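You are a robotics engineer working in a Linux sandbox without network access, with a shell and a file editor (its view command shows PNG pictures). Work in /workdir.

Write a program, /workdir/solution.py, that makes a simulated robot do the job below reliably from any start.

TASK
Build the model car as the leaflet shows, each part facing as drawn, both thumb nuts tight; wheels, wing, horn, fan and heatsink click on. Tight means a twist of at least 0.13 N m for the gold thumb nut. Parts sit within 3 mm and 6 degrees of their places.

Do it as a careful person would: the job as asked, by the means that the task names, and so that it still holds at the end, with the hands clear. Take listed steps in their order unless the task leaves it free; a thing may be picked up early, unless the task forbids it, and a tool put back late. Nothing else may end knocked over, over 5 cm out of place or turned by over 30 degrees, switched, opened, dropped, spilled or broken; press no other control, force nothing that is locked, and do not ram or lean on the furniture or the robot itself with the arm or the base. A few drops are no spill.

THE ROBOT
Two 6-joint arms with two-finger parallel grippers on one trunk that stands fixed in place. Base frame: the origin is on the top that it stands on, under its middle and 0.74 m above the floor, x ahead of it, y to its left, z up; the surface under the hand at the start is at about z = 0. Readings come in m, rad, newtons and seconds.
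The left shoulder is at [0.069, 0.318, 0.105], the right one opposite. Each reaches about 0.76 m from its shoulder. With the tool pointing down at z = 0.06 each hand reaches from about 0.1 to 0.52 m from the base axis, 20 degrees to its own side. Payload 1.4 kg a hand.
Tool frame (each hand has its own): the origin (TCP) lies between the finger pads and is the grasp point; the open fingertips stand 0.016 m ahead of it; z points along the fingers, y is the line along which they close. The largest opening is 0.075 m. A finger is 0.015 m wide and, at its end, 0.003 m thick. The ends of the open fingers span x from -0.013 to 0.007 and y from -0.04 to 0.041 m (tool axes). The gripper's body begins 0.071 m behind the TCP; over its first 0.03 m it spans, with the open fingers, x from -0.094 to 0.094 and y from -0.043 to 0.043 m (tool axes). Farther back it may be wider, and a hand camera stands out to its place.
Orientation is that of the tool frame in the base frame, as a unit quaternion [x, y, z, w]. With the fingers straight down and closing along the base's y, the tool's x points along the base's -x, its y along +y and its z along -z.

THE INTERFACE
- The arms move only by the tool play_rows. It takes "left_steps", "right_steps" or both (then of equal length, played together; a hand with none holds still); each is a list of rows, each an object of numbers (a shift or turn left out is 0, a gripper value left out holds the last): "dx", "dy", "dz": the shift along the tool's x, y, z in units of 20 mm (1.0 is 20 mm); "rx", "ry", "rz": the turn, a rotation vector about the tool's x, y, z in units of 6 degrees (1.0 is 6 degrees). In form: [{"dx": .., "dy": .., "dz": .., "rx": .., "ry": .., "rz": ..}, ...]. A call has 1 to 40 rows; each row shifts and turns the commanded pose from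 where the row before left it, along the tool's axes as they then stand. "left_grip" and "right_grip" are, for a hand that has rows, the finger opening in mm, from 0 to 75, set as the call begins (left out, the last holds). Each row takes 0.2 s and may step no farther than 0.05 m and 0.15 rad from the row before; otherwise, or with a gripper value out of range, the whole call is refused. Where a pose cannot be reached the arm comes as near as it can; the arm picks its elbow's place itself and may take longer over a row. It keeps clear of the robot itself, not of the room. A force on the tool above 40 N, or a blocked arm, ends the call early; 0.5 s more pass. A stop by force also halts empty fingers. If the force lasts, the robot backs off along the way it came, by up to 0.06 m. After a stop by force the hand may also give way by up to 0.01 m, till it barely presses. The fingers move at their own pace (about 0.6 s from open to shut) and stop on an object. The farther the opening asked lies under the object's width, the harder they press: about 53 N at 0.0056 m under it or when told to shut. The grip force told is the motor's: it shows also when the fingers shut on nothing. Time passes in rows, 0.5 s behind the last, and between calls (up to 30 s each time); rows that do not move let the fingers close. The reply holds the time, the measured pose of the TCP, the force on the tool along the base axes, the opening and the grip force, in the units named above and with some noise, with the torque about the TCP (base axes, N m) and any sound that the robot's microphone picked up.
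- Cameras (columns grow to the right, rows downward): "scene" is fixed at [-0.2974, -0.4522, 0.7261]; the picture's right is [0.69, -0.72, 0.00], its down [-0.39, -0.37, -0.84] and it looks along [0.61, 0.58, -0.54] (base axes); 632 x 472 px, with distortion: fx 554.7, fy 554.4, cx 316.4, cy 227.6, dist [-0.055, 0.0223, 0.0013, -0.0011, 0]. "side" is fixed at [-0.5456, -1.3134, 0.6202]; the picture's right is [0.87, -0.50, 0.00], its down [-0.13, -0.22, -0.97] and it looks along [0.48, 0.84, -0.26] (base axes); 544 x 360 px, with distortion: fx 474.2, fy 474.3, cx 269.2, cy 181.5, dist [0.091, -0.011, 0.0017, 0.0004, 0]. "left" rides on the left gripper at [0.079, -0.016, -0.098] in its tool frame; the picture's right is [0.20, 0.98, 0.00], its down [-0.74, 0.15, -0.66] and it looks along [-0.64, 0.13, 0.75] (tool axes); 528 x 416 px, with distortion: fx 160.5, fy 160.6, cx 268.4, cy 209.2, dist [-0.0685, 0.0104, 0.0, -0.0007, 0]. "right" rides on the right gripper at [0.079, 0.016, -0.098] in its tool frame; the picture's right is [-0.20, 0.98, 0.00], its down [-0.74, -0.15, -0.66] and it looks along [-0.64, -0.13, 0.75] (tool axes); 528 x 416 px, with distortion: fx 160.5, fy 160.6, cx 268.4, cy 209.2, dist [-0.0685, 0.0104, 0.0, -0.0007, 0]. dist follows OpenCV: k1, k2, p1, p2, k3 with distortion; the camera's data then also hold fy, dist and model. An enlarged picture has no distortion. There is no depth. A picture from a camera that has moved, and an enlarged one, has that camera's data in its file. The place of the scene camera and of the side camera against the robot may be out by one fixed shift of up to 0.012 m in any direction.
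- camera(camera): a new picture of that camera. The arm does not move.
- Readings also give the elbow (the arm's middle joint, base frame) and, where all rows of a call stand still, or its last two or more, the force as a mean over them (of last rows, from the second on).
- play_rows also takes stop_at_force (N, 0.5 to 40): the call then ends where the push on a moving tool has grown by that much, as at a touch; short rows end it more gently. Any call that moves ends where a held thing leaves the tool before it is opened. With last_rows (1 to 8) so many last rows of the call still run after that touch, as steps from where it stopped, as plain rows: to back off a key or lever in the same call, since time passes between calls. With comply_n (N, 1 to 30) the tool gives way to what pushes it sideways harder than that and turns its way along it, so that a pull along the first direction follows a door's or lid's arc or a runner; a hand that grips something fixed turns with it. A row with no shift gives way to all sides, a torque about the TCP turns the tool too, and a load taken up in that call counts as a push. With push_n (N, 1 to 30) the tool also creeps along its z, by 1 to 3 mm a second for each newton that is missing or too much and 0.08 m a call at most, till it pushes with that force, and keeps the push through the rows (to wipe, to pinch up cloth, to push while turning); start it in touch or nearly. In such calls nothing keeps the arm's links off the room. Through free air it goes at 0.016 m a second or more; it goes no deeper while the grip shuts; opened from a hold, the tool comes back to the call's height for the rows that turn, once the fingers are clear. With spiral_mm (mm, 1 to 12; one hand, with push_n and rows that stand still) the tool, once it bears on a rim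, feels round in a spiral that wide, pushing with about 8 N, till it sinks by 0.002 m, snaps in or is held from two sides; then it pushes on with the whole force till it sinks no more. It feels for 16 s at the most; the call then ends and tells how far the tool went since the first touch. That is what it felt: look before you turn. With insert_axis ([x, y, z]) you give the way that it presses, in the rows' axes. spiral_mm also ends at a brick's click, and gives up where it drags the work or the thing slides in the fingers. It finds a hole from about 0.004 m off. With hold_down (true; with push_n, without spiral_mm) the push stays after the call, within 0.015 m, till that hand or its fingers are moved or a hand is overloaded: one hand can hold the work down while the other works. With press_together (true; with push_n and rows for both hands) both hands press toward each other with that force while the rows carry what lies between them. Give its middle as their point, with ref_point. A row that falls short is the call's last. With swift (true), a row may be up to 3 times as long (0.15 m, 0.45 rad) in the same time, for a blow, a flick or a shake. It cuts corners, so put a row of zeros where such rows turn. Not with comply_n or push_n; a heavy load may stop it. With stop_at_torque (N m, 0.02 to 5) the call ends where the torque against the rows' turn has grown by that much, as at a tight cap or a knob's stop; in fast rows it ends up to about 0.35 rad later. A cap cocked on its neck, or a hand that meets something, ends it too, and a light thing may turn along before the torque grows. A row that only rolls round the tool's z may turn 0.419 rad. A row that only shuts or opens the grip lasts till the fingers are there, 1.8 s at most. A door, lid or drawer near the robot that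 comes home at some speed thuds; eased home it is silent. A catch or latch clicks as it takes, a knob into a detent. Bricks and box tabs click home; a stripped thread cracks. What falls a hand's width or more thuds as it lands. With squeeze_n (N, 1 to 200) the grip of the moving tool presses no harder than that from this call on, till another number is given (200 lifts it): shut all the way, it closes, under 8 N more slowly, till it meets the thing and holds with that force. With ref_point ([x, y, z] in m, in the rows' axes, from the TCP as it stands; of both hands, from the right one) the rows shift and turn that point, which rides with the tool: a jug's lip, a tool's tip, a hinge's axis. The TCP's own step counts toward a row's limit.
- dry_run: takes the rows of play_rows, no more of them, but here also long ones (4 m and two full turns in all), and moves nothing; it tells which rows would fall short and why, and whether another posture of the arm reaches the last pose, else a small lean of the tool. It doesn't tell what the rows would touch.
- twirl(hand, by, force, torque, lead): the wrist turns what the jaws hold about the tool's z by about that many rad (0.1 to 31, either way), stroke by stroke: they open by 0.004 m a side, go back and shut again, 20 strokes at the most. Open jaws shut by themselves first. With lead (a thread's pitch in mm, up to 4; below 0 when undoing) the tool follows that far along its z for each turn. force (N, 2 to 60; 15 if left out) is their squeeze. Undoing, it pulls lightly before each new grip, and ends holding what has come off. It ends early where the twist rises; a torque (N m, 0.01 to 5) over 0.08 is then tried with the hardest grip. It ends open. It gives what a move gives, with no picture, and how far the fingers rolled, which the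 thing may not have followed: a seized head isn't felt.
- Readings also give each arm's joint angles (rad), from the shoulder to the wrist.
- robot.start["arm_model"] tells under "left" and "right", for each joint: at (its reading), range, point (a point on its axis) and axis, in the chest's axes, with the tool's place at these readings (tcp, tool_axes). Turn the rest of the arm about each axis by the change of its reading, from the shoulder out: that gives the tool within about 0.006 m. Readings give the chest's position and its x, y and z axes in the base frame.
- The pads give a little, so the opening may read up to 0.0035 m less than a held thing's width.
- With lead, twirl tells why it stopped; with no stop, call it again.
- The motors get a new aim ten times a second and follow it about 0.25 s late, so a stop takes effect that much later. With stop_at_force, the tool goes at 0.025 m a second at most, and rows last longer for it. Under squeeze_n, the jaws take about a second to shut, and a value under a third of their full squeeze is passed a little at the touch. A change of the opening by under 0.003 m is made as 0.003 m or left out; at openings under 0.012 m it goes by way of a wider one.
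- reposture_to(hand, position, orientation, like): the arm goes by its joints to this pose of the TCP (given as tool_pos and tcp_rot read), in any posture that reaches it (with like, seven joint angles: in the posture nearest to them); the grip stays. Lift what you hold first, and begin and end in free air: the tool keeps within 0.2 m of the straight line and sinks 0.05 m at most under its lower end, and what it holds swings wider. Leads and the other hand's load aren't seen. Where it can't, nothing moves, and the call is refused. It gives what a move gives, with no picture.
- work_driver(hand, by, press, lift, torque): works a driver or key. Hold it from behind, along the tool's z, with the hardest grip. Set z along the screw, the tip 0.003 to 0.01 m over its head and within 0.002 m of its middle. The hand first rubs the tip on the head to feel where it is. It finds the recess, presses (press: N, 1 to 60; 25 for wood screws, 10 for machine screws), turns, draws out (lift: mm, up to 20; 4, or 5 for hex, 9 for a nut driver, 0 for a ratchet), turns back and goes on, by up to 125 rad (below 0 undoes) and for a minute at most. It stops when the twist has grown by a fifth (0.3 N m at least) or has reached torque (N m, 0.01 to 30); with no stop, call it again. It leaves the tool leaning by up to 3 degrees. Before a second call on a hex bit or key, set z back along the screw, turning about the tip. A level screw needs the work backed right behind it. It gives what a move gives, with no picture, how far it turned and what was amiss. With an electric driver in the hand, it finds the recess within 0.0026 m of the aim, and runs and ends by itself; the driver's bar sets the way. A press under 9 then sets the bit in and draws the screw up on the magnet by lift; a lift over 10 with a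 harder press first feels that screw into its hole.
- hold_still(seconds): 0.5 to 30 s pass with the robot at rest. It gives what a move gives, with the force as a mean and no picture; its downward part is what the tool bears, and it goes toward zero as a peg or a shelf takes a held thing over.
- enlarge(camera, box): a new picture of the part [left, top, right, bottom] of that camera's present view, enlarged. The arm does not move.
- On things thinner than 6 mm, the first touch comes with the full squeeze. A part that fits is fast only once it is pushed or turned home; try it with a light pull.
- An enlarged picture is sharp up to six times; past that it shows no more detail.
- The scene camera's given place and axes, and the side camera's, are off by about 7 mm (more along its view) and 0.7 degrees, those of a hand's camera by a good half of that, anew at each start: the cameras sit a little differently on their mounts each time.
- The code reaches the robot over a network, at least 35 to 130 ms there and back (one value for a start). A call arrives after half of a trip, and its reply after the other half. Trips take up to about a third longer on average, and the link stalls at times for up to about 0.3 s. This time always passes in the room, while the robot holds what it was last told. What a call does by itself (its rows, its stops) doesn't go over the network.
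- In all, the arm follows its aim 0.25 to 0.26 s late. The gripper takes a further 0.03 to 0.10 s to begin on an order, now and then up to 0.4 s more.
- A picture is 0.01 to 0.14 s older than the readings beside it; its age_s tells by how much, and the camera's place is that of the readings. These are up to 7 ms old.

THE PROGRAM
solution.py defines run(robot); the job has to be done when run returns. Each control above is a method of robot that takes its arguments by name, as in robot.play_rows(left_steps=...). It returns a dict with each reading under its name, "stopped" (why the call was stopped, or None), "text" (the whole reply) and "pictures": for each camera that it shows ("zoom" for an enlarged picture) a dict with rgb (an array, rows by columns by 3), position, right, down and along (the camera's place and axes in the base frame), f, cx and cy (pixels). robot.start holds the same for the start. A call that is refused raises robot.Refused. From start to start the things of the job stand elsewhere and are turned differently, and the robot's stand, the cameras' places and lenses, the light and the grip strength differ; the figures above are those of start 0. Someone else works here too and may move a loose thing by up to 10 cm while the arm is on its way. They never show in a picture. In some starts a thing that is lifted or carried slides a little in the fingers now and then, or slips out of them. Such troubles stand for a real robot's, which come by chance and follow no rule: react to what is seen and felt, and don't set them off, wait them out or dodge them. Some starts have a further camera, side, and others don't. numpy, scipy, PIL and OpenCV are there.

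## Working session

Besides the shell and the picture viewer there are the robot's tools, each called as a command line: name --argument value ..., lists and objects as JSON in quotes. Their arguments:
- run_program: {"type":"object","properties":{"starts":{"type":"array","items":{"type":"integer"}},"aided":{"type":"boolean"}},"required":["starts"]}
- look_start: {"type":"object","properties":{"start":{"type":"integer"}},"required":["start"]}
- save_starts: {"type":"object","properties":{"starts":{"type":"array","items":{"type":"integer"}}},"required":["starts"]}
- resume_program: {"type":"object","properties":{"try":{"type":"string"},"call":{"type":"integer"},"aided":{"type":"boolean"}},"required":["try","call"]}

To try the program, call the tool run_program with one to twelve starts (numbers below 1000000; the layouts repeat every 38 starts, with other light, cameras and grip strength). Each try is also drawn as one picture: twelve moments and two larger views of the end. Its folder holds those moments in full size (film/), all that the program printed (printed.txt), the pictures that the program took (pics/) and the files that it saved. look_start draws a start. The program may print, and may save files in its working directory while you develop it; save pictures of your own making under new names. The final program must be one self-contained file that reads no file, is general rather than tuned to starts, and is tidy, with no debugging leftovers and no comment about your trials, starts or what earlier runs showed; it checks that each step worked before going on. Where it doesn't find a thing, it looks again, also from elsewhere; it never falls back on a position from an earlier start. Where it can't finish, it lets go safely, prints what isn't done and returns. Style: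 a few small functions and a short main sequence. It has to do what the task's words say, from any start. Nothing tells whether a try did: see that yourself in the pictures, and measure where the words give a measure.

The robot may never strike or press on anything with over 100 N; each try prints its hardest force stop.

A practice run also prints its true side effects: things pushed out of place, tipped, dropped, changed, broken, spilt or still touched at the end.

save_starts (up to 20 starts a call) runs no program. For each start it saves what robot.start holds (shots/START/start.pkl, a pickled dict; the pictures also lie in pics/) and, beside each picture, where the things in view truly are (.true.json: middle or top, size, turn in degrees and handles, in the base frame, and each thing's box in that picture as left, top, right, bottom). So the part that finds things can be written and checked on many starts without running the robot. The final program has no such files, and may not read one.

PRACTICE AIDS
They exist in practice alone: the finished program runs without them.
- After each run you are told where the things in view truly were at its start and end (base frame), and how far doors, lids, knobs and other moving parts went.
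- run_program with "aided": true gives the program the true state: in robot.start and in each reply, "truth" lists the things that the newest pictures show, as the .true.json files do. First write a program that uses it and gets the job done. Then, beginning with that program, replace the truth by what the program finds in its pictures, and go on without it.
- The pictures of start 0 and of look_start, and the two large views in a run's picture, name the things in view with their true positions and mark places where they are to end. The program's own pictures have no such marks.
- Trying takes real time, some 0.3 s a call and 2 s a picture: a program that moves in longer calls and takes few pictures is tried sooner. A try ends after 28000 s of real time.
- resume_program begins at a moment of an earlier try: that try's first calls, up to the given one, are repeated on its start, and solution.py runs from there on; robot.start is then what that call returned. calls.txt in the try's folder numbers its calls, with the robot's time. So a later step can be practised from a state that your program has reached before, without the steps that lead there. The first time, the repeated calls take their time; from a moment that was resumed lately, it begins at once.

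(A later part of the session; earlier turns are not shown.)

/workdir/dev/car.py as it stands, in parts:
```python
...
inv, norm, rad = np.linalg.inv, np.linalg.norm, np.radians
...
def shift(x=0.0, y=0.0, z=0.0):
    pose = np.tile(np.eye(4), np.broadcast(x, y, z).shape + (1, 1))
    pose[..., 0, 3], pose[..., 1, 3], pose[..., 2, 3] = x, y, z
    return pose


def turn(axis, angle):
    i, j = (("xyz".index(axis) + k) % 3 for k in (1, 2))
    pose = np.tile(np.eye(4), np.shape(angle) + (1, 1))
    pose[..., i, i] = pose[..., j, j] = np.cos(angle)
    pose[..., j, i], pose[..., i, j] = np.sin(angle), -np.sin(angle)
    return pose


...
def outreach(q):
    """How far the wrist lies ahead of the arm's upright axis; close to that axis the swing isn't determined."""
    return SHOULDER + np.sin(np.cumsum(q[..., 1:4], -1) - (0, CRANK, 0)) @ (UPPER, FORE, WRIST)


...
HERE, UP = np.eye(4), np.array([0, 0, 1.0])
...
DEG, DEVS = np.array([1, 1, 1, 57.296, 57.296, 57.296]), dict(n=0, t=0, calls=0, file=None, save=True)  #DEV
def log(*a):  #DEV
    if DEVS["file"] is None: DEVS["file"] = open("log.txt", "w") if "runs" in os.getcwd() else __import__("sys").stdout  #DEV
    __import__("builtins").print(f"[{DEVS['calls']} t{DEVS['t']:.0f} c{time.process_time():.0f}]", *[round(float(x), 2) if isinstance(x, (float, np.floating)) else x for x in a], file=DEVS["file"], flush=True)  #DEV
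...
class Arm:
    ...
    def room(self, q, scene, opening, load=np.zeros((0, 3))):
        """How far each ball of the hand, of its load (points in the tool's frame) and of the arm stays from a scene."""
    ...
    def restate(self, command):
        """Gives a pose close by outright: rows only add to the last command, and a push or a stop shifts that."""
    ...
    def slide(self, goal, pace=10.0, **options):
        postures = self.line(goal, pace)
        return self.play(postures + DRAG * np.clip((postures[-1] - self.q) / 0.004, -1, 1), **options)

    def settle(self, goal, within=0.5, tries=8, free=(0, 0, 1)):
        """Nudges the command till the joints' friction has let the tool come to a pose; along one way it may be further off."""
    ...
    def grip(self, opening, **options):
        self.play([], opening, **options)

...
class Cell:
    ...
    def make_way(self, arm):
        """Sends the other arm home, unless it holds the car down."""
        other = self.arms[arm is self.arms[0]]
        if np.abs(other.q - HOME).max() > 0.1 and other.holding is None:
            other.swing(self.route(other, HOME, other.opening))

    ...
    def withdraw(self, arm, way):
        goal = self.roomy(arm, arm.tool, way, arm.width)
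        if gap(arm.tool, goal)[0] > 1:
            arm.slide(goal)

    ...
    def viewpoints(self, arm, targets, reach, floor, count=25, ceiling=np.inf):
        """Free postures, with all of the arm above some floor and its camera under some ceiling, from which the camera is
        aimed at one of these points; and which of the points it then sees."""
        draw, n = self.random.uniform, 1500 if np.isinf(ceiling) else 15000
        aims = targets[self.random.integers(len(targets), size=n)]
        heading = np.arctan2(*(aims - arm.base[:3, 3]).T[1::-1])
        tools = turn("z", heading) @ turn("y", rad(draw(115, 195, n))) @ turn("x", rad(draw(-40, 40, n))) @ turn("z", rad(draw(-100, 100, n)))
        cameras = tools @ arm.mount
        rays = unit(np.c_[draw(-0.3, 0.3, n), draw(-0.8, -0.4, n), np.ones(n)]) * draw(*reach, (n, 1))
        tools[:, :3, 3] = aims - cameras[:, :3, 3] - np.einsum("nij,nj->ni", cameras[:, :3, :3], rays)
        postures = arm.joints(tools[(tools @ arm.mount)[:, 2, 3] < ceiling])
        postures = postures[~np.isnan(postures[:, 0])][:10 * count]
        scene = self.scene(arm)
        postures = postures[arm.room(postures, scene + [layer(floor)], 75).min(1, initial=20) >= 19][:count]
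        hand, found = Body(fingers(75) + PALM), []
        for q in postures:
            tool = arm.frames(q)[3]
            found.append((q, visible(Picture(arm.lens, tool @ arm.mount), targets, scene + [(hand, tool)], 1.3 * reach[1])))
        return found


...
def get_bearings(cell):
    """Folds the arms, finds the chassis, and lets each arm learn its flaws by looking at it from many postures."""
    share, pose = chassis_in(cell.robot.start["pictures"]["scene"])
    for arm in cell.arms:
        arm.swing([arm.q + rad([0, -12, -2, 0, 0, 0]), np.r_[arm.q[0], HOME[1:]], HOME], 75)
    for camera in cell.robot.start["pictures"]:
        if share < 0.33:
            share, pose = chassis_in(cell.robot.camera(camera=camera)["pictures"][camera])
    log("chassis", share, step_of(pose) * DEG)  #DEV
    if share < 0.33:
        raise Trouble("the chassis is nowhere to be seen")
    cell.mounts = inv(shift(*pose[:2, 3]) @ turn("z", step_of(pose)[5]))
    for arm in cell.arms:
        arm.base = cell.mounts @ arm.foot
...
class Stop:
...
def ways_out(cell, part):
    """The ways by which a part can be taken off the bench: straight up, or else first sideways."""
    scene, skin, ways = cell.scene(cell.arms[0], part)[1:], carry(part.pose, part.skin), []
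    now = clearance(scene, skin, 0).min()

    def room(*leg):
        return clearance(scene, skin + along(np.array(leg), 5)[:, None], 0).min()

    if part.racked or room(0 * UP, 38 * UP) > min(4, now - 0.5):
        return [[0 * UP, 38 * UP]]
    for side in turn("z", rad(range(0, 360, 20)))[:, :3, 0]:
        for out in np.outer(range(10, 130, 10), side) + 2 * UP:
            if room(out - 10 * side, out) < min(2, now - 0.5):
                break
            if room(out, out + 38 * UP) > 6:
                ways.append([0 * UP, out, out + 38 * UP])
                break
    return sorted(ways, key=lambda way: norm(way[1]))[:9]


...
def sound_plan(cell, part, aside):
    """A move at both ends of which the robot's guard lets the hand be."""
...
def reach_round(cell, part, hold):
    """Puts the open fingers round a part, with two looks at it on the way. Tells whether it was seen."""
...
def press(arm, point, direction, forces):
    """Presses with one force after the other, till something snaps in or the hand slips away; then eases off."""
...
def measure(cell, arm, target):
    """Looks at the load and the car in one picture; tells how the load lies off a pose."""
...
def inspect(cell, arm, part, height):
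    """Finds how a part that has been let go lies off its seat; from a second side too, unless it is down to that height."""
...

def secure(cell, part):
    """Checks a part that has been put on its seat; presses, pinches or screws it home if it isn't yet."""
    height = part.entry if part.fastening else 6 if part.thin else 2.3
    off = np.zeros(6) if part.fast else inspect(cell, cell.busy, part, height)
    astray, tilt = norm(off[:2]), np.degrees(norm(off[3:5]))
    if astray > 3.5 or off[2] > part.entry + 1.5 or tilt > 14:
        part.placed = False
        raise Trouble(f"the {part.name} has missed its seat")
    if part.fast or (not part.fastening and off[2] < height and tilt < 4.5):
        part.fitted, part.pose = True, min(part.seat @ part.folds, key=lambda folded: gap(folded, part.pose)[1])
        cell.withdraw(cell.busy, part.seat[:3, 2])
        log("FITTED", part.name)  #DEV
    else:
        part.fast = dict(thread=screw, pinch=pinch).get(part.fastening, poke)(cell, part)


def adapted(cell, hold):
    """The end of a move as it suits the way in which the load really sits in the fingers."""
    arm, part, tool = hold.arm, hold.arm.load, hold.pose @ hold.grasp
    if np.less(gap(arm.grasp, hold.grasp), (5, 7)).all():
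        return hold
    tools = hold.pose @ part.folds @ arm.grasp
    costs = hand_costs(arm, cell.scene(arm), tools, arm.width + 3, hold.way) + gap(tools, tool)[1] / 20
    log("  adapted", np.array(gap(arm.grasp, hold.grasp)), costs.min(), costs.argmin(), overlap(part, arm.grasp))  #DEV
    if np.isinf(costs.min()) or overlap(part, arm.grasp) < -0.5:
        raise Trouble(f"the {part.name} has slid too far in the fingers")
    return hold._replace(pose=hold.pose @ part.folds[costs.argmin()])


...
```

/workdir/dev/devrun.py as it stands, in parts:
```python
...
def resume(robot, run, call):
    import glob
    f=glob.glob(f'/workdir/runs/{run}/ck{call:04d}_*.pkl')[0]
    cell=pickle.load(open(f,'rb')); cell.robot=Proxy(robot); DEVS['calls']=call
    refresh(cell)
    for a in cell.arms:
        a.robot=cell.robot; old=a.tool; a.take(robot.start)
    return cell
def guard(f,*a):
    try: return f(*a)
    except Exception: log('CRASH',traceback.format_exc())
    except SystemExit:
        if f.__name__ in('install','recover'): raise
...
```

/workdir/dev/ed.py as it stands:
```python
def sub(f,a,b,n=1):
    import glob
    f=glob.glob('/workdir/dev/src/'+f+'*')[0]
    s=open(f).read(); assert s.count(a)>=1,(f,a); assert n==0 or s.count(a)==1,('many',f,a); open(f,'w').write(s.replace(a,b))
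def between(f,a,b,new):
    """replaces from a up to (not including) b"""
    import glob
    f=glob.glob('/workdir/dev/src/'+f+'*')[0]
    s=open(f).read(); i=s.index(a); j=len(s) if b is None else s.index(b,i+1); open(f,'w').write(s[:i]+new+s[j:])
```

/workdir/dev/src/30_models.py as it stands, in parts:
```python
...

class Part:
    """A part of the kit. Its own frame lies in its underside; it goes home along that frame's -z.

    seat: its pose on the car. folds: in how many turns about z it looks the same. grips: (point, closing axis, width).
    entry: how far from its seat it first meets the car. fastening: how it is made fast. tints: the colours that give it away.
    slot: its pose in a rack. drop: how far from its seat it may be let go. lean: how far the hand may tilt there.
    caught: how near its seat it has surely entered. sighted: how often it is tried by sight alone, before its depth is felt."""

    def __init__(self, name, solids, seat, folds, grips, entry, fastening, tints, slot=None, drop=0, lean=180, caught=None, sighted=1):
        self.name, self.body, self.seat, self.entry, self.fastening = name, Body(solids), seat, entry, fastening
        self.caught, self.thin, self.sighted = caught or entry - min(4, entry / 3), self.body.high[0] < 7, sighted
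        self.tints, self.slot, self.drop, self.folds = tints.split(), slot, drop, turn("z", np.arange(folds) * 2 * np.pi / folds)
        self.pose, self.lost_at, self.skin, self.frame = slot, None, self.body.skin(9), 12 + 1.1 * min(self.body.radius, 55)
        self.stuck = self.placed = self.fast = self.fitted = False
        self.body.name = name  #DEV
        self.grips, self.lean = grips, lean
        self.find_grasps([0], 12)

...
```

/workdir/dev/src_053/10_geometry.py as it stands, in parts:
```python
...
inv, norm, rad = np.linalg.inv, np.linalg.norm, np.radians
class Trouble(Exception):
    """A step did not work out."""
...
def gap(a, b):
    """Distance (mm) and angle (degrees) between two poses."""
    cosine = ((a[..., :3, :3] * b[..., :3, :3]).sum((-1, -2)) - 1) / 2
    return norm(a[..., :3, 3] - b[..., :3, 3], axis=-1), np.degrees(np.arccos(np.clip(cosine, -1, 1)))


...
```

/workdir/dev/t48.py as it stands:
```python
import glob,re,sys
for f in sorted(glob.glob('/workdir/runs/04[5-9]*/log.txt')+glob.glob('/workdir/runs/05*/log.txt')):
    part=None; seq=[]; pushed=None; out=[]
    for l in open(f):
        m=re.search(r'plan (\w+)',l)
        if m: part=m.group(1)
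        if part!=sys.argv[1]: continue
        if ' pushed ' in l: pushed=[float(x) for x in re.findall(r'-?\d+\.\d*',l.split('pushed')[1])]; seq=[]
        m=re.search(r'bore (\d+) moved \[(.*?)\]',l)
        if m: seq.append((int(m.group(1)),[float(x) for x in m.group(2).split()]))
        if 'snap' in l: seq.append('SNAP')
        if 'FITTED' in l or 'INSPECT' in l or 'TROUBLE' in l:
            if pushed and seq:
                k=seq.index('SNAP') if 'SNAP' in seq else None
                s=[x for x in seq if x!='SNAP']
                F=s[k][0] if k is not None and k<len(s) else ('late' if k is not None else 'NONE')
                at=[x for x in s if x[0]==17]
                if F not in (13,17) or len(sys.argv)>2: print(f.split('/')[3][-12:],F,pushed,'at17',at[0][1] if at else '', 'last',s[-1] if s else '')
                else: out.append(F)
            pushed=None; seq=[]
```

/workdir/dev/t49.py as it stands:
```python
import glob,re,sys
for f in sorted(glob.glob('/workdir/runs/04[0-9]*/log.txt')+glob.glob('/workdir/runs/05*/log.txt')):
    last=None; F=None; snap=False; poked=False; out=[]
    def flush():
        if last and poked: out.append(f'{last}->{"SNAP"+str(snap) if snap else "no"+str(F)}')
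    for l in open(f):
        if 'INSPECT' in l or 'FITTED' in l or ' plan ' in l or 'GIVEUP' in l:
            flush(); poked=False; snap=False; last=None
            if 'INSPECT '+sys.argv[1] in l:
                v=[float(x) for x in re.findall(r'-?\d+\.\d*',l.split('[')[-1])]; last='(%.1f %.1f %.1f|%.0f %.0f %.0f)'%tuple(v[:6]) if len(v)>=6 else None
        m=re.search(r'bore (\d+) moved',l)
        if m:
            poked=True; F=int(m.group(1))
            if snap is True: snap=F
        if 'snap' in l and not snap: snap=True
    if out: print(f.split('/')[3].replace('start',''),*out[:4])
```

```bash
cd /workdir/dev; export OMP_NUM_THREADS=1; echo HORN; python3 t48.py horn all 2>&1 | cut -c1-170 | tail -40; echo HEAT; python3 t48.py heatsink all 2>&1 | cut -c1-170 | tail -32
```

```text
HORN
045_start116 13 [0.8, -0.18, -0.02, 0.06, -0.61, -0.23] at17  last (13, [-0.35, 0.54, -2.23])
045_start123 NONE [-0.28, -0.13, 3.18, 0.31, -0.4, -0.03] at17 [1.22, -0.13, -2.6] last (32, [0.26, -0.73, -8.03])
045_start128 13 [0.94, -0.33, 0.22, -0.33, -0.3, -0.29] at17  last (13, [0.06, 1.03, -4.29])
045_start130 17 [0.89, -0.29, -0.68, 0.36, -0.21, 0.28] at17 [1.4, 0.28, -4.78] last (17, [1.4, 0.28, -4.78])
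046_start134 17 [-0.08, 0.71, 1.07, 0.26, 0.31, 0.3] at17 [-0.22, -0.43, -2.92] last (17, [-0.22, -0.43, -2.92])
046_start135 17 [0.3, 0.27, 1.19, -0.02, 0.18, 0.28] at17 [-0.25, 1.0, -4.05] last (17, [-0.25, 1.0, -4.05])
046_start136 17 [1.1, 0.48, 1.22, 0.18, -0.63, -0.28] at17 [-3.09, -0.8, -4.23] last (17, [-3.09, -0.8, -4.23])
046_start137 17 [1.71, -0.63, 1.48, -0.23, -0.58, 0.07] at17 [-3.3, 2.57, -4.3] last (17, [-3.3, 2.57, -4.3])
046_start138 17 [-0.43, 0.12, 1.24, 0.06, 0.12, -0.31] at17 [0.15, 0.04, -4.46] last (17, [0.15, 0.04, -4.46])
046_start139 13 [-0.41, -0.21, 1.26, 0.29, 0.26, 0.04] at17  last (13, [1.51, 0.59, -2.96])
046_start141 17 [-0.46, -0.2, 1.15, 0.28, 0.1, 0.15] at17 [1.42, -0.36, -4.78] last (17, [1.42, -0.36, -4.78])
046_start143 17 [-0.29, 0.02, 1.29, -0.0, -0.5, -0.19] at17 [-0.58, -0.62, -3.03] last (17, [-0.58, -0.62, -3.03])
046_start144 17 [-0.16, -0.38, 1.13, -0.04, 0.04, -0.13] at17 [-0.18, 1.16, -4.81] last (17, [-0.18, 1.16, -4.81])
046_start145 17 [0.41, 0.3, 1.17, 0.27, -0.45, -0.05] at17 [-3.04, -0.15, -5.58] last (17, [-3.04, -0.15, -5.58])
049_start228 17 [-0.48, 0.24, 1.13, 0.22, 0.05, 0.24] at17 [1.38, 0.62, -5.08] last (17, [1.38, 0.62, -5.08])
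049_start229 17 [-0.39, 0.35, 1.08, 0.22, -0.07, -0.19] at17 [0.5, 0.28, -2.6] last (17, [0.5, 0.28, -2.6])
049_start230 17 [-0.56, 0.81, 1.09, 0.44, 0.22, -0.3] at17 [0.09, 0.59, -3.51] last (17, [0.09, 0.59, -3.51])
049_start231 13 [-0.25, -0.51, 1.17, -0.39, 0.2, -0.07] at17  last (13, [-0.95, -0.01, -4.17])
049_start232 17 [0.18, -0.2, 1.28, 0.17, -0.18, -0.0] at17 [-0.79, 0.32, -2.68] last (17, [-0.79, 0.32, -2.68])
049_start233 17 [-0.42, -0.26, 1.05, 0.35, 0.3, 0.33] at17 [-0.47, 0.18, -3.79] last (17, [-0.47, 0.18, -3.79])
049_start234 17 [-0.83, 0.41, 1.55, 0.31, 0.28, -0.28] at17 [1.81, 0.59, -4.83] last (17, [1.81, 0.59, -4.83])
049_start235 17 [0.02, -0.38, 1.29, 0.04, -0.48, -0.36] at17 [-1.08, 0.58, -4.53] last (17, [-1.08, 0.58, -4.53])
049_start236 17 [0.02, -0.55, 0.99, 0.34, -0.02, 0.02] at17 [-0.55, -0.03, -4.02] last (17, [-0.55, -0.03, -4.02])
049_start237 17 [0.18, -0.22, 1.14, 0.25, -0.17, 0.24] at17 [1.7, -0.57, -3.9] last (17, [1.7, -0.57, -3.9])
049_start239 17 [0.04, -0.21, 1.11, 0.18, 0.46, 0.1] at17 [1.62, 0.74, -4.65] last (17, [1.62, 0.74, -4.65])
050_start240 17 [-0.65, -0.45, 1.3, 0.11, 0.4, 0.16] at17 [1.47, -0.16, -4.05] last (17, [1.47, -0.16, -4.05])
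050_start241 NONE [-0.04, 0.52, 1.15, 0.34, -0.15, 0.05] at17 [1.15, 0.27, -3.51] last (36, [-0.5, -0.63, -10.91])
050_start243 17 [-0.26, 0.02, 0.96, 0.25, -0.05, -0.28] at17 [-0.0, 0.43, -3.97] last (17, [-0.0, 0.43, -3.97])
050_start244 late [-0.49, 0.17, 1.03, 0.35, 0.31, 0.1] at17 [1.14, 0.93, -4.09] last (36, [0.2, 2.41, -12.9])
050_start245 17 [-0.62, 0.3, 1.18, 0.41, -0.03, 0.04] at17 [-0.04, -0.39, -3.02] last (17, [-0.04, -0.39, -3.02])
050_start246 17 [-0.34, 0.07, 1.15, -0.03, 0.4, -0.28] at17 [0.48, -0.03, -3.27] last (17, [0.48, -0.03, -3.27])
050_start247 17 [0.04, 0.13, 1.02, 0.24, 0.06, 0.01] at17 [-0.15, -0.16, -3.79] last (17, [-0.15, -0.16, -3.79])
050_start248 17 [-0.49, 0.24, 1.03, 0.1, -0.35, 0.31] at17 [-0.31, -0.58, -2.99] last (17, [-0.31, -0.58, -2.99])
050_start249 17 [0.08, -0.89, 1.4, 0.03, -0.03, -0.43] at17 [-2.62, -0.24, -4.95] last (17, [-2.62, -0.24, -4.95])
050_start250 17 [-0.03, 0.09, 1.21, 0.15, -0.03, -0.18] at17 [-0.66, 0.05, -3.67] last (17, [-0.66, 0.05, -3.67])
050_start251 17 [2.08, -0.15, 1.0, -0.22, -1.6, 0.27] at17 [-3.51, 1.93, -4.19] last (17, [-3.51, 1.93, -4.19])
HEAT
045_start128 21 [-0.68, -0.55, 2.89, 0.1, -0.01, 0.08] at17 [0.74, 4.25, -3.83] last (21, [1.04, 4.63, -5.0])
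045_start130 17 [-0.29, -0.25, 2.67, 0.33, -0.24, -0.09] at17 [-2.79, 2.53, -3.35] last (17, [-2.79, 2.53, -3.35])
046_start134 17 [-0.21, 0.04, 2.51, 0.14, 0.37, -0.08] at17 [-2.09, 2.86, -3.93] last (17, [-2.09, 2.86, -3.93])
046_start135 21 [0.17, 0.02, 1.5, 0.36, 0.22, -0.16] at17 [0.6, 5.74, -3.43] last (21, [0.67, 6.86, -5.02])
046_start136 21 [-0.1, 0.16, 2.44, 0.02, 0.11, -0.06] at17 [1.02, 3.07, -2.5] last (21, [1.33, 3.33, -4.2])
046_start137 17 [-0.12, 0.48, 2.78, 0.2, 0.28, -0.0] at17 [-1.84, 2.32, -3.64] last (17, [-1.84, 2.32, -3.64])
046_start139 21 [0.27, 0.4, 2.17, -0.25, -0.31, -0.01] at17 [-1.39, 3.57, -1.69] last (21, [-2.35, 3.88, -4.07])
046_start140 17 [-0.73, 0.5, 2.75, 0.41, 0.35, -0.16] at17 [1.14, 1.82, -2.45] last (17, [1.14, 1.82, -2.45])
046_start141 21 [0.3, 0.16, 2.17, 0.12, -0.12, 0.04] at17 [0.44, 3.09, -2.64] last (21, [0.45, 3.11, -4.22])
046_start142 21 [-0.47, 0.17, 2.65, -0.08, 0.09, -0.05] at17 [-0.86, 3.65, -3.5] last (21, [-0.86, 4.19, -5.46])
046_start143 17 [-0.21, 0.11, 2.6, 0.11, -0.09, -0.04] at17 [-1.45, 3.16, -3.12] last (17, [-1.45, 3.16, -3.12])
046_start145 21 [-0.07, -0.36, 2.66, -0.14, 0.4, 0.2] at17 [-1.68, 0.31, -3.02] last (21, [-1.2, 0.39, -4.13])
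049_start229 21 [0.22, -0.01, 2.64, -0.23, 0.38, 0.12] at17 [-0.71, 3.24, -3.32] last (21, [-0.78, 3.58, -4.51])
049_start230 17 [-0.77, -0.03, 2.88, -0.07, 0.56, 0.09] at17 [-1.16, 2.49, -3.12] last (17, [-1.16, 2.49, -3.12])
049_start231 21 [0.37, 0.13, 1.38, 0.33, -0.4, -0.39] at17 [-1.05, 4.86, -3.12] last (21, [-1.22, 5.44, -4.41])
049_start232 17 [-0.14, 0.23, 2.47, 0.44, 0.64, -0.36] at17 [-1.53, 3.55, -2.86] last (17, [-1.53, 3.55, -2.86])
049_start233 21 [-0.47, -0.26, 2.46, -0.04, -0.03, -0.17] at17 [0.72, 2.09, -2.35] last (21, [1.13, 2.28, -3.84])
049_start234 21 [0.16, -0.06, 2.73, 0.16, 0.25, 0.14] at17 [-0.45, 3.18, -3.83] last (21, [-0.84, 3.66, -5.46])
049_start235 17 [-0.28, 0.03, 2.76, -0.14, 0.51, 0.07] at17 [-1.22, 2.81, -2.9] last (17, [-1.22, 2.81, -2.9])
049_start237 17 [-0.16, 0.63, 2.45, -0.11, -0.16, -0.22] at17 [-1.74, 1.98, -3.78] last (17, [-1.74, 1.98, -3.78])
049_start239 17 [-0.78, 0.42, 2.41, -0.03, 0.24, -0.09] at17 [2.13, 2.02, -4.23] last (17, [2.13, 2.02, -4.23])
050_start240 17 [0.43, -0.03, 2.53, 0.08, 0.32, 0.01] at17 [0.48, 2.55, -2.76] last (17, [0.48, 2.55, -2.76])
050_start241 17 [-0.26, 0.03, 2.52, 0.0, 0.3, 0.12] at17 [-1.38, 3.69, -3.35] last (17, [-1.38, 3.69, -3.35])
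050_start243 17 [0.04, -0.29, 2.84, -0.13, 0.61, -0.06] at17 [-1.09, 2.89, -3.25] last (17, [-1.09, 2.89, -3.25])
050_start244 NONE [-0.18, -1.27, 4.41, -0.13, 0.3, 0.36] at17 [-2.66, 1.54, -2.46] last (21, [-3.1, 2.48, -2.71])
050_start245 17 [-0.35, 0.2, 2.34, 0.19, 0.28, 0.01] at17 [-2.01, 3.67, -3.84] last (17, [-2.01, 3.67, -3.84])
050_start246 NONE [0.35, 0.28, 1.37, 0.28, -0.36, -0.15] at17 [-0.93, 4.88, -2.63] last (21, [-1.2, 5.07, -3.83])
050_start247 21 [-0.34, -0.03, 3.04, -0.16, 0.24, 0.08] at17 [0.47, 3.85, -2.8] last (21, [0.46, 3.53, -4.29])
050_start248 17 [-0.17, 0.02, 2.55, -0.1, 0.03, -0.05] at17 [-2.6, 2.83, -3.22] last (17, [-2.6, 2.83, -3.22])
050_start249 NONE [0.42, -0.32, 3.4, 0.24, 0.03, -0.12] at17 [1.27, 3.79, -3.52] last (21, [1.24, 4.74, -5.04])
050_start250 17 [-0.15, 0.1, 2.46, -0.07, -0.04, -0.04] at17 [-1.33, 3.05, -3.77] last (17, [-1.33, 3.05, -3.77])
050_start251 17 [-0.54, -0.11, 2.72, 0.14, 0.21, -0.14] at17 [-1.96, 2.89, -3.73] last (17, [-1.96, 2.89, -3.73])
```

```bash
cd /workdir; ls runs | tail -4; cut -c1-170 runs/052*/log.txt | head -30; cat solution.py | head -40; N=45 W=170 dev/at 050_start241 740 900 | grep -v "in hand\|slid"
```

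```text
050_start250
050_start251
051_start0
052_start241
[824 t929 c2]   sight left 0.57 tcp off [-0.45 -0.42  0.46  0.09 -0.    0.2 ]
[827 t932 c3]   sight left 0.64 tcp off [ 0.14 -0.03  0.03  0.01 -0.01  0.13]
[830 t936 c3]   sight left 0.5 tcp off [ 0.29 -0.52  0.43  0.03  0.12  0.12]
[830 t936 c3] MULTI horn 0.72 [ 0.42  0.62  1.08  0.68 -0.83  0.41]
[830 t936 c4] MULTI servo 0.69 [ 1.01  0.48  0.04  0.54 -1.7   0.45]
[830 t936 c5]   touch left [31. 78. 72.] 15.0 2.12
[834 t942 c5]   sight left 0.54 tcp off [ 0.17  0.06 -0.02  0.01  0.04  0.15]
[838 t946 c5] wiggle 5 180 [-9.14 -1.04 -0.87] False
[839 t947 c5] wiggle 5 90 [-3.45  4.72 -2.16] False
[840 t948 c5] wiggle 5 0 [15.66  4.05 -2.4 ] False
[841 t949 c5] wiggle 5 270 [15.41 -2.34 -7.98] False
[842 t950 c5] wiggle 5 180 [ 14.87  -1.74 -10.32] False
[849 t956 c5]   sight left 0.55 tcp off [-0.14 -0.15  0.07  0.06 -0.02  0.06]
[852 t959 c6]   sight left 0.49 tcp off [-0.3   0.13  0.12 -0.09  0.05  0.2 ]
[855 t963 c6]   sight left 0.51 tcp off [ 0.28  0.03  0.06  0.   -0.03  0.11]
[855 t963 c6] MULTI horn 0.11 [ 3.04  2.15 -2.1  -1.23 -0.16 -3.23]
[855 t963 c7] MULTI servo 0.36 [-0.25 -2.08  0.27 -2.16  2.65  0.25]
[855 t963 c7]   touch left [31. 78. 72.] 15.0 2.12
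[859 t969 c8]   sight left 0.54 tcp off [ 0.05 -0.2   0.09  0.02  0.05  0.14]
[863 t974 c8] wiggle 10 180 [-56.77  -4.28 -34.97] False
[864 t975 c8] wiggle 10 90 [-52.47   4.87 -39.53] False
[865 t976 c8] wiggle 10 0 [-51.09   3.6  -39.85] False
[866 t978 c8] wiggle 10 270 [-52.     1.42 -39.82] False
[867 t979 c8] wiggle 10 180 [-54.83   2.19 -39.21] False
[874 t986 c8]   sight left 0.54 tcp off [ 0.12  0.43  0.56  0.07 -0.05 -0.08]
[877 t990 c8]   sight left 0.53 tcp off [-0.28  0.03  0.35 -0.01  0.01  0.16]
[880 t993 c9]   sight left 0.55 tcp off [-0.34 -0.27 -0.05  0.06  0.   -0.  ]
[880 t993 c9] MULTI horn 0.19 [-0.29  5.35 -1.91 -5.35  2.55 -5.82]
[880 t993 c10] MULTI servo 0.26 [ 0.43  5.54  0.14 10.25  1.35  3.4 ]
[880 t993 c10]   touch left [31. 78. 72.] 15.0 2.12
import sys; sys.path.insert(0,'/workdir/dev')
from devrun import *
def survey3(cell,arm,parts,n=3):
    views=[]
    for k in range(n):
        look_from_aside(cell,arm,parts[0]); pic=arm.picture(parts[0].middle,60); cell.sight(arm,pic); views.append(pic)
    for p in parts:
        vs=[(v,cell.view(arm,p)[:5]+[(q.body,q.pose) for q in cell.parts if q.placed and q is not p]) for v in views]
        for v in vs: bare_bench(*v)
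        _,pose,share=match_views(p,vs*2,p.pose,spread(1,1,1.5,2,2,2)); log('MULTI',p.name,share,step_of(inv(p.seat)@min(pose@p.folds,key=lambda f:gap(f,p.seat)[1]))*DEG)
        for v in vs: show('multi',v[0],p.body,pose,v[1])
def go(robot):
    cell=resume(robot,'050_start241',821); part=cell.parts[6]; arm=cell.busy
    survey3(cell,arm,[part,cell.parts[0]])
    spot=part.seat@shift(z=11)
    for down,side in (5,3),(10,6),(18,8):
        arm=touch(cell,touches(cell,cell.arms,[spot])); arm.slide(shift(z=-5)@arm.tool,3); start=arm.tool; q=arm.q.copy(); tip=fingertip(arm)
        arm.bear(tip,-down*UP)
        for a in 180,90,0,270,180:
            d=turn('z',rad(a))[:3,0]; arm.bear(fingertip(arm),-down*UP+side*d); log('wiggle',down,a,(arm.tool-start)[:3,3],arm.snapped)
            if arm.snapped: break
        arm.bear(fingertip(arm),-4*UP); lift_off(cell,arm,UP); survey3(cell,arm,[part,cell.parts[0]])
        if arm.snapped: break
def run(robot): guard(go,robot)
[747] crept 3 {} moved [-0.51 -0.81 -4.39] F [3.3, 6.5, 3.2]
[750] plan horn left total 5.06 seat way [0. 0. 38.] width 16.0 tilt 0.0 skew 0.0 cost 5.06
[757] look horn [0.46 0.46 0.45] [-1.48 -0.46 -4.62 -0.02 0.09 -0.88] at [-201.09 -340.66 -4.62 0.11 0.06 -149.61]
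[767] look horn [0.51 0.48 0.41] [0.16 -0.27 -0.18 -0.06 -0.05 -0.3 ] at [-201.36 -340.51 -4.8 0.02 0.12 -149.91]
[773] gripped 14.7 of 16.0 opening 40.0 [-0.11 2.26 0.03]
[784] bore 3 moved [0.05 -0.04 -0.2 ] 0.12 F [3.8, 0.5, 5.5]
[786] felt [0.53 4.57 3.82] further -2.64 ray [0.56 0.11 -0.82]
[802] aligned [0.5 0.43 8.93 0.17 -0.19 0.01]
[803] entering [0.1 0.26 5.03 0.1 -0.09 -0.05]
[805] bore 5 moved [0.16 0.17 -0.41] 0.06 F [-1.3, 0.0, 4.3]
[807] pushed [-0.04 0.52 1.15 0.34 -0.15 0.05]
[808] bore 7 moved [0.29 0.03 -1.4 ] 0.18 F [-0.1, 0.5, 6.0]
[809] bore 13 moved [0.69 -0.11 -2.3 ] 0.47 F [-2.3, -0.2, 10.8]
[810] bore 17 moved [1.15 0.27 -3.51] 0.43 F [-2.3, -0.2, 15.1]
[811] bore 21 moved [1.1 0.21 -4.21] 0.47 F [-2.4, -0.8, 20.4]
[812] bore 25 moved [1.23 0.24 -4.72] 0.75 F [-2.2, 0.1, 24.6]
[813] bore 29 moved [0.3 0.17 -6.32] 1.04 F [-0.4, -0.6, 28.1]
[814] bore 33 moved [-0.51 -0.15 -10.12] 1.61 F [0.5, 0.0, 31.4]
[815] bore 36 moved [-0.5 -0.63 -10.91] 1.5 F [2.0, 0.3, 36.3]
[822] INSPECT horn [0.67 0.71 0.71 0.72] 0.7 [1. 0.79 0.13 0.68 0.38 0.34]
[822] touch left [31. 78. 72.1] 15.0 2.12
[829] bore 7 moved [0.56 -0.3 -1.02] 0.1 F [-1.4, -0.4, 7.1]
[830] bore 13 moved [-0.23 -0.93 -3.19] 0.43 F [-2.3, -1.0, 11.2]
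[831] bore 17 moved [-0.03 -1.32 -3.79] 0.54 F [0.3, -0.4, 17.1]
[832] bore 21 moved [-0.42 -1.13 -4.32] 0.73 F [-4.7, -0.1, 18.3]
[833] bore 25 moved [-1.09 -1.58 -5.9 ] 0.98 F [-1.0, 0.5, 24.0]
[834] bore 29 moved [-1.91 -1.7 -10.11] 1.67 F [-0.7, 0.2, 25.8]
[835] bore 33 moved [-1.78 -1.68 -10.81] 1.67 F [-1.3, -0.3, 31.9]
[836] bore 36 moved [-1.78 -1.69 -11.21] 1.71 F [0.3, -0.1, 36.9]
[842] INSPECT horn [0.72 0.73 0.72 0.72] 0.69 [1.09 -0.58 0.24 -0.06 -0.48 -0.64]
[842] touch left [31. 78. 72.1] 15.0 2.15
```

```bash
cd /workdir; cat > solution.py <<'E'
import sys; sys.path.insert(0,'/workdir/dev')
from devrun import *
def go(robot):
    cell=resume(robot,'050_start241',821); part=cell.parts[6]; part.pose=part.seat@shift(.4,.6,1.1)
    start,end=sound_plan(cell,part,False); arm=start.arm
    reach_round(cell,part,start); arm.grip(0); log('gripped',arm.width)
    arm.load,arm.held,arm.grasp=part,arm.width,inv(part.pose)@arm.tool
    log('measure',measure(cell,arm,part.seat)*DEG)
    base=arm.tool; P=part.seat
    for name,T in [('plain',HERE),('yaw+5',turn('z',rad(5))),('yaw-5',turn('z',rad(-5))),('x-',shift(-1.5)),('y-',shift(0,-1.5)),('x+',shift(1.5)),('y+',shift(0,1.5))]:
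        goal=P@T@inv(P)@base
        arm.restate(arm.reading); arm.slide(shift(z=1)@goal,3); arm.settle(shift(z=1)@goal,.4,3); arm.slide(shift(z=-2)@arm.tool,2)
        press(arm,P[:3,3],-UP,[7,13,17,21]); log('TRY',name,arm.snapped,measure(cell,arm,part.seat)*DEG)
        if arm.snapped: break
def run(robot): guard(go,robot)
E
```

```text
(no output)
```

resume_program --try "050_start241" --call 821

```text
start 241: the program ran to its end; ended at 948 s after 29 calls; force stops 0; side effects: car horn is still touched; picture: runs/053_start241/film.png
truly, at the start (base frame, m): car motor middle [0.191, -0.083, 0.022], turned -110.0 degrees; steering servo middle [0.489, 0.367, 0.017], turned 63.0 degrees; yellow receiver middle [0.173, 0.598, 0.009], turned 143.0 degrees; green speed controller middle [0.234, 0.64, 0.012], turned -86.0 degrees; hardcase battery middle [0.135, 0.166, 0.012], turned -175.0 degrees; battery strap middle [0.245, 0.28, 0.012], turned -90.0 degrees; front bumper middle [0.32, 0.533, 0.008], turned 112.0 degrees; body post middle [0.475, 0.64, 0.04], turned -90.0 degrees; body post middle [0.475, 0.59, 0.04], turned -90.0 degrees; aerial tube middle [0.474, 0.537, 0.061], turned -90.0 degrees; motor heatsink middle [0.474, -0.166, 0.009], turned 66.0 degrees; steering horn middle [0.302, 0.153, 0.006], turned -115.0 degrees; cooling fan middle [0.323, 0.719, 0.006], turned -38.0 degrees; gold thumb nut middle [0.488, 0.472, 0.007], turned -34.0 degrees; rear wing middle [0.267, 0.006, 0.011], turned 75.0 degrees; car wheel middle [0.44, -0.011, 0.034], turned -90.0 degrees
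truly, at the end (base frame, m): car motor middle [0.384, 0.154, 0.055], turned -90.0 degrees; steering servo middle [0.421, 0.348, 0.05], turned -90.0 degrees; yellow receiver middle [0.421, 0.294, 0.042], turned 90.0 degrees; green speed controller middle [0.421, 0.238, 0.045], turned -90.0 degrees; hardcase battery middle [0.362, 0.273, 0.045], turned 90.0 degrees; battery strap middle [0.244, 0.28, 0.012], turned -90.0 degrees; front bumper middle [0.32, 0.533, 0.008], turned 112.0 degrees; body post middle [0.475, 0.64, 0.04], turned -90.0 degrees; body post middle [0.475, 0.59, 0.04], turned -90.0 degrees; aerial tube middle [0.474, 0.537, 0.061], turned -90.0 degrees; motor heatsink middle [0.474, -0.166, 0.009], turned 66.0 degrees; steering horn middle [0.413, 0.358, 0.067], turned -90.0 degrees; cooling fan middle [0.421, 0.238, 0.059], turned -90.0 degrees; gold thumb nut middle [0.48, 0.467, 0.007], turned -136.0 degrees; gold thumb nut middle [0.147, 0.036, 0.007], turned -134.0 degrees; rear wing middle [0.267, 0.006, 0.011], turned 75.0 degrees
```

```bash
cd /workdir; cut -c1-170 runs/053*/log.txt | grep -v "sight\|in hand" | head -50
```

```text
[821 t0 c2]   direct horn 5.92 ideal 3.48 [3.33  inf]
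[821 t0 c2]   plan horn left total 5.92 seat way [ 0.  0. 38.] width 16.0 tilt 0.0 skew 0.0 cost 5.92
[827 t927 c3]   look horn [ 0.59  0.59 -0.03] [ 0.65  0.18 -1.33  0.04  0.03  0.49] at [32.05 78.78 60.77  0.04  0.03  0.49]
[833 t933 c3]   look horn [ 0.6   0.6  -0.03] [-0.69 -0.22  0.69 -0.17  0.29  0.24] at [31.37 78.55 61.46 -0.14  0.32  0.73]
[837 t937 c3] gripped 14.7
[838 t937 c4] measure [-1.04 -0.22  3.05 -0.12 -0.04  0.58]
[845 t944 c4]   bore 7 moved [ 0.3  -0.31 -0.55] 0.16 F [-0.3, -0.3, 6.4]
[846 t945 c4]   bore 13 moved [ 0.55 -0.27 -1.56] 0.12 F [-3.2, -0.4, 11.9]
[847 t946 c4]   NOTE left None ['heard: snap'] F [2.2, 0.2, 18.3]
[847 t946 c4]   bore 17 moved [ 0.51 -0.87 -2.96] 0.13 F [2.2, 0.2, 18.3]
[850 t947 c5]   slid? 0.59 0.68 [-2.74  0.38  4.06 -0.35 -1.08  0.88]
[850 t947 c5] TRY plain True [-1.29 -0.45  1.91  0.11  0.79  0.28]
```

```bash
cd /workdir; for s in 244 249 246; do n=$(grep -n "plan heatsink.*seat" runs/050_start$s/log.txt | head -1 | cut -d: -f1); tail -n +$n runs/050_start$s/log.txt | grep -v "sight \|direct\|slid\|in hand\|look " | sed 's/  */ /g; s/\[ /[/g; s/ t[0-9]* c[0-9]*\]/]/' | cut -c1-130 | head -17; echo; done; cd dev; python3 t48.py fan all | awk '{print $2}' | sort | uniq -c; python3 t49.py | cut -c1-150 | tail -30
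```

```text
[603] plan heatsink right total 4.21 seat way [0. 0. 38.] width 29.2 tilt 24.0 skew 0.0 cost 4.21
[619] ease [-1.69 -0.28 -3.3 ]
[626] gripped 28.2 of 29.2 opening 53.2 [-0.03 0.53 -0.11]
[638] aligned [-0.43 -0.07 9.07 0.08 0.02 0.17]
[639] entering [0.44 0.13 5.29 0.05 -0.09 0.08]
[641] bore 5 moved [-0.28 -0.41 -0.25] 0.27 F [1.3, 0.1, 5.8]
[643] pushed [-0.33 -0.97 4.75 -0.09 0.44 0.21]
[644] bore 7 moved [-0.47 -0.33 -1.26] 0.29 F [0.9, 1.5, 5.4]
[645] bore 10 moved [-0.99 -0.51 -1.85] 0.36 F [0.9, -0.2, 10.3]
[648] pushed [-0.18 -1.27 4.41 -0.13 0.3 0.36]
[649] bore 7 moved [-1.28 0.92 -0.97] 0.26 F [1.5, -0.8, 5.9]
[650] bore 13 moved [-2.17 1.32 -1.91] 0.44 F [0.1, -1.2, 13.3]
[651] bore 17 moved [-2.66 1.54 -2.46] 0.57 F [0.4, -4.7, 16.1]
[652] bore 21 moved [-3.1 2.48 -2.71] 0.6 F [-0.4, -5.1, 18.3]
[658] INSPECT heatsink [0.33 0.38 0.59 0.57] 0.74 [0.42 -1.11 2.41 -1.37 0.7 0.24]
[658] touch left [-25. 80. 33.] 15.0 8.13
[668] touch right [2. -126. 87.3] 15.0 4.13

[507] plan heatsink right total 3.53 seat way [0. 0. 38.] width 29.2 tilt 0.0 skew 0.0 cost 3.53
[514] moved [1.59 89.71] -23.41
[514] TROUBLE the heatsink doesn't lie as it seemed to 
[514] plan heatsink right total 6.43 seat way [0. 0. 38.] width 30.0 tilt 0.0 skew 0.0 cost 6.43
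[527] gripped 29.2 of 30.0 opening 54.0 [-0.55 -0.08 -0.94]
[539] aligned [0.21 -0.03 8.42 0.02 0.09 -0.03]
[540] entering [0.52 0.1 6.39 0.05 0.04 0.08]
[542] bore 5 moved [-0.3 0.39 -0.96] 0.18 F [-3.4, -2.8, 1.9]
[544] pushed [0.42 -0.32 3.4 0.24 0.03 -0.12]
[545] bore 7 moved [0.45 1.65 -1.43] 0.49 F [-2.1, -2.3, 4.6]
[546] bore 13 moved [1.16 3.1 -2.48] 0.86 F [-0.1, -3.1, 11.2]
[547] bore 17 moved [1.27 3.79 -3.52] 1.06 F [-1.9, -5.4, 14.3]
[548] bore 21 moved [1.24 4.74 -5.04] 1.29 F [-1.5, -6.5, 17.6]
[554] INSPECT heatsink [0.89 0.9 0.9 0.89] 0.86 [0.8 1.75 1.12 -3.48 0.37 -2.21]
[554] touch left [0. 140. 33.] 15.0 7.33
[564] touch right [2. -126. 87.3] 15.0 3.29
[573] bore 7 moved [-0.34 -0.12 -0.6 ] 0.29 F [1.1, 0.2, 6.0]

[689] plan heatsink right total 6.93 seat way [0. 0. 38.] width 30.0 tilt 0.0 skew 0.0 cost 6.93
[690] NOTE left None ['head pan, tilt: [-0.01, 1.028]'] F [0.7, 2.0, 5.2]
[694] NOTE right None ['head pan, tilt: [-0.01, 1.028]'] F [0.0, -0.9, 0.6]
[697] NOTE right None ['head pan, tilt: [-0.01, 1.028]'] F [2.0, -0.5, 2.5]
[698] NOTE right None ['head pan, tilt: [-0.01, 1.028]'] F [0.3, 0.6, 1.7]
[699] NOTE right None ['head pan, tilt: [-0.01, 1.028]'] F [1.4, 0.6, -1.8]
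[700] NOTE right None ['head pan, tilt: [-0.01, 1.028]'] F [0.6, 1.8, 0.8]
[702] NOTE right None ['head pan, tilt: [-0.01, 1.028]'] F [1.4, 1.6, 0.7]
[703] NOTE right None ['head pan, tilt: [-0.01, 1.028]'] F [-0.2, 0.6, 1.6]
[704] NOTE right None ['head pan, tilt: [-0.01, 1.028]'] F [-0.1, 0.4, 0.1]
[704] gripped 29.3 of 30.0 opening 54.0 [0.11 -0.43 -0.99]
[705] NOTE right None ['head pan, tilt: [-0.01, 1.028]'] F [-1.4, -0.3, -1.2]
[707] NOTE right None ['head pan, tilt: [-0.01, 1.028]'] F [6.5, 5.2, 3.4]
[710] NOTE right None ['head pan, tilt: [-0.01, 1.028]'] F [0.5, 0.4, 0.1]
[711] NOTE right None ['head pan, tilt: [-0.01, 1.028]'] F [-0.2, -1.0, -0.6]
[713] NOTE right None ['head pan, tilt: [-0.01, 1.028]'] F [4.3, 3.8, 2.0]
[714] NOTE right None ['head pan, tilt: [-0.01, 1.028]'] F [-6.2, -5.7, -3.7]

     28 17
      6 21
      1 29
      3 NONETraceback (most recent call last):
  File "/workdir/dev/t49.py", line 9, in <module>
    if 'INSPECT '+sys.argv[1] in l:
                  ~~~~~~~~^^^
IndexError: list index out of range
```

```bash
cd /workdir/dev; python3 t48.py fan | cut -c1-150; for p in fan heatsink wing; do echo $p; python3 t49.py $p | cut -c1-170 | tail -12; done
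```

```text
045_start115 NONE [-0.89, -0.5, 1.35, 0.18, 0.09, 0.01] at17 [-1.96, 0.39, -3.99] last (25, [-4.46, 2.83, -7.68])
045_start123 21 [0.09, 0.21, 0.91, -1.13, -0.2, -0.2] at17 [-0.4, 0.85, -3.11] last (21, [-0.71, 0.54, -4.65])
045_start128 NONE [-0.04, 1.13, 0.92, -1.48, -0.11, -0.17] at17 [-2.62, 1.85, -6.5] last (25, [-4.67, 2.95, -11.08])
046_start135 NONE [-0.58, 2.91, 1.08, 0.09, 0.01, 0.17] at17 [-1.75, 2.5, -5.99] last (29, [-0.49, -1.5, -1.21])
046_start139 21 [-0.33, 0.59, 1.19, 0.01, -0.24, 0.05] at17 [-1.12, 1.52, -2.2] last (21, [-2.19, 1.36, -4.35])
049_start228 21 [-0.24, 0.92, 1.65, 0.17, 0.01, -0.05] at17 [-2.25, -0.64, -4.18] last (21, [-3.5, -0.91, -6.14])
049_start229 29 [0.51, 0.57, 1.82, -1.78, 0.32, -0.0] at17 [-2.29, 0.16, -3.05] last (29, [-4.91, 2.11, -11.66])
049_start230 21 [0.37, 0.34, 1.86, 0.16, 0.2, 0.0] at17 [-0.03, -0.8, -3.02] last (21, [-1.44, -0.11, -4.67])
049_start236 21 [0.24, -0.47, 1.43, -0.85, 0.0, 0.09] at17 [-0.7, -1.53, -3.45] last (21, [-0.54, -1.87, -5.12])
050_start240 21 [0.28, -0.01, 1.46, 0.21, -0.06, 0.01] at17 [-1.07, -0.6, -1.8] last (21, [-1.37, -0.65, -3.29])
fan
045_115 (-0.8 -0.2 1.0|-0 -0 0)->no25 (-0.3 0.0 0.5|0 -1 -1)->no21 (-0.4 0.1 0.6|1 -1 -1)->no21 (-0.4 0.0 0.4|0 -1 -1)->no25
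045_128 (-0.8 1.2 0.5|-0 -0 -1)->SNAP17
046_135 (-0.6 0.5 1.0|-0 -0 0)->SNAP21
heatsink
042_79 (0.5 0.8 1.1|1 -0 1)->SNAP17
050_244 (0.4 -1.1 2.4|-1 1 0)->no33 (1.4 0.3 0.8|1 0 1)->no33 (0.6 -1.1 3.4|-5 0 0)->no33 (0.9 -0.0 3.1|-8 0 0)->no7
050_246 (0.1 1.4 1.2|1 -1 0)->SNAP17
050_249 (0.8 1.8 1.1|-3 0 -2)->no36 (1.2 -0.4 2.7|-5 0 -2)->no36 (0.8 -0.4 3.7|-8 0 -2)->no36 (0.2 -0.3 3.6|-8 0 -2)->no36
wing
049_235 (0.5 -0.8 1.5|-1 -0 1)->SNAP21
049_236 (0.6 1.0 0.9|-3 -0 0)->no17 (0.2 0.5 2.1|-2 0 0)->no13 (0.4 -0.5 1.8|-6 -1 0)->no17 (-0.3 -0.4 1.8|-1 -0 0)->no17
049_239 (1.6 -0.5 1.0|5 -2 -2)->SNAP21
050_240 (0.4 -0.6 2.9|-1 0 0)->SNAP21
050_241 (-0.5 0.7 0.7|-2 1 0)->SNAP21
050_243 (0.2 -0.6 2.5|-0 0 0)->SNAP21
050_245 (-0.1 -0.6 3.2|-2 0 0)->SNAP21
050_246 (0.4 -0.6 2.1|-1 -0 1)->SNAP21
050_247 (-0.2 -0.7 2.0|-2 1 -1)->SNAP21
050_249 (0.4 -0.7 2.0|-1 -0 1)->SNAP21
050_250 (0.4 0.7 1.1|-3 -1 -0)->SNAP21
050_251 (0.6 -0.8 1.3|-1 -1 1)->SNAP21
```

```bash
cd /workdir/dev; export OMP_NUM_THREADS=1; python3 - <<'E'
from ed import *
between('90','def secure(cell, part):','def adapted(','''def secure(cell, part):
    """Checks a part that has been put on its seat. If it isn't home yet it is pressed, pinched or screwed, or taken off for a new try."""
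    height = part.entry if part.fastening else 6 if part.thin else 2.3
    off = np.zeros(6) if part.fast else inspect(cell, cell.busy, part, height)
    tilt = np.degrees(norm(off[3:5]))
    missed = norm(off[:2]) > 3.5 or off[2] > part.entry + 1.5 or tilt > 14
    if part.fast or not (missed or part.fastening or off[2] > height or tilt > 4.5):
        part.fitted, part.pose = True, min(part.seat @ part.folds, key=lambda folded: gap(folded, part.pose)[1])
        log("FITTED", part.name)  #DEV
        return cell.withdraw(cell.busy, part.seat[:3, 2])
    remedy = next(part.remedies)
    if missed or remedy == "redo" or (part.fastening == "click" and tilt > 3):
        part.placed = False
        raise Trouble(f"the {part.name} hasn't gone home")
    part.fast = dict(poke=poke, pinch=pinch, screw=screw)[remedy](cell, part)


''')
sub('30','''        self.stuck = self.placed''','''        self.remedies = itertools.cycle(REMEDIES[fastening].split())
        self.stuck = self.placed''')
sub('30','''class Part:''','''REMEDIES = {"": "poke poke redo", "click": "redo redo poke", "poke": "poke poke redo", "pinch": "pinch pinch pinch redo", "thread": "screw"}


class Part:''')
sub('80','''    if part.racked or room(''','''    if part.fastening == "pinch" and gap(part.pose, part.seat)[0] < part.entry + 5:
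        return [[0 * UP, 24 * part.seat[:3, 2], 24 * part.seat[:3, 2] + 38 * UP]]
    if part.racked or room(''')
sub('60','postures = postures[~np.isnan(postures[:, 0])][:10 * count]','postures = postures[outreach(postures) > 45][:10 * count]')
sub('90','''    for arm in cell.arms:
        cell.make_way(arm)
    missing''','''    for arm in 2 * cell.arms:
        with suppress(Trouble):
            cell.make_way(arm)
    missing''')
E
python3 - <<'E'
import pickle,itertools
try: print(len(pickle.dumps(itertools.cycle([1,2]))))
except Exception as e: print(e)
E
head -30 src/10_geometry.py; grep -n "itertools\|^import\|^from" build.py
```

```text
79
import itertools
import re
from collections import namedtuple
from contextlib import suppress

import cv2
import numpy as np
from scipy.optimize import least_squares
from scipy.spatial import ConvexHull
from scipy.spatial.transform import Rotation

cv2.setNumThreads(1)
inv, norm, rad = np.linalg.inv, np.linalg.norm, np.radians


class Trouble(Exception):
    """A step did not work out."""


class Impasse(Trouble):
    """A step did not work out, and is not likely to at another try."""


# ---------------------------------------------------------------- geometry

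def shift(x=0.0, y=0.0, z=0.0):
    pose = np.tile(np.eye(4), np.broadcast(x, y, z).shape + (1, 1))
    pose[..., 0, 3], pose[..., 1, 3], pose[..., 2, 3] = x, y, z
    return pose

1:import glob,sys<stdin>:2: DeprecationWarning: Pickle, copy, and deepcopy support will be removed from itertools in Python 3.14.
```

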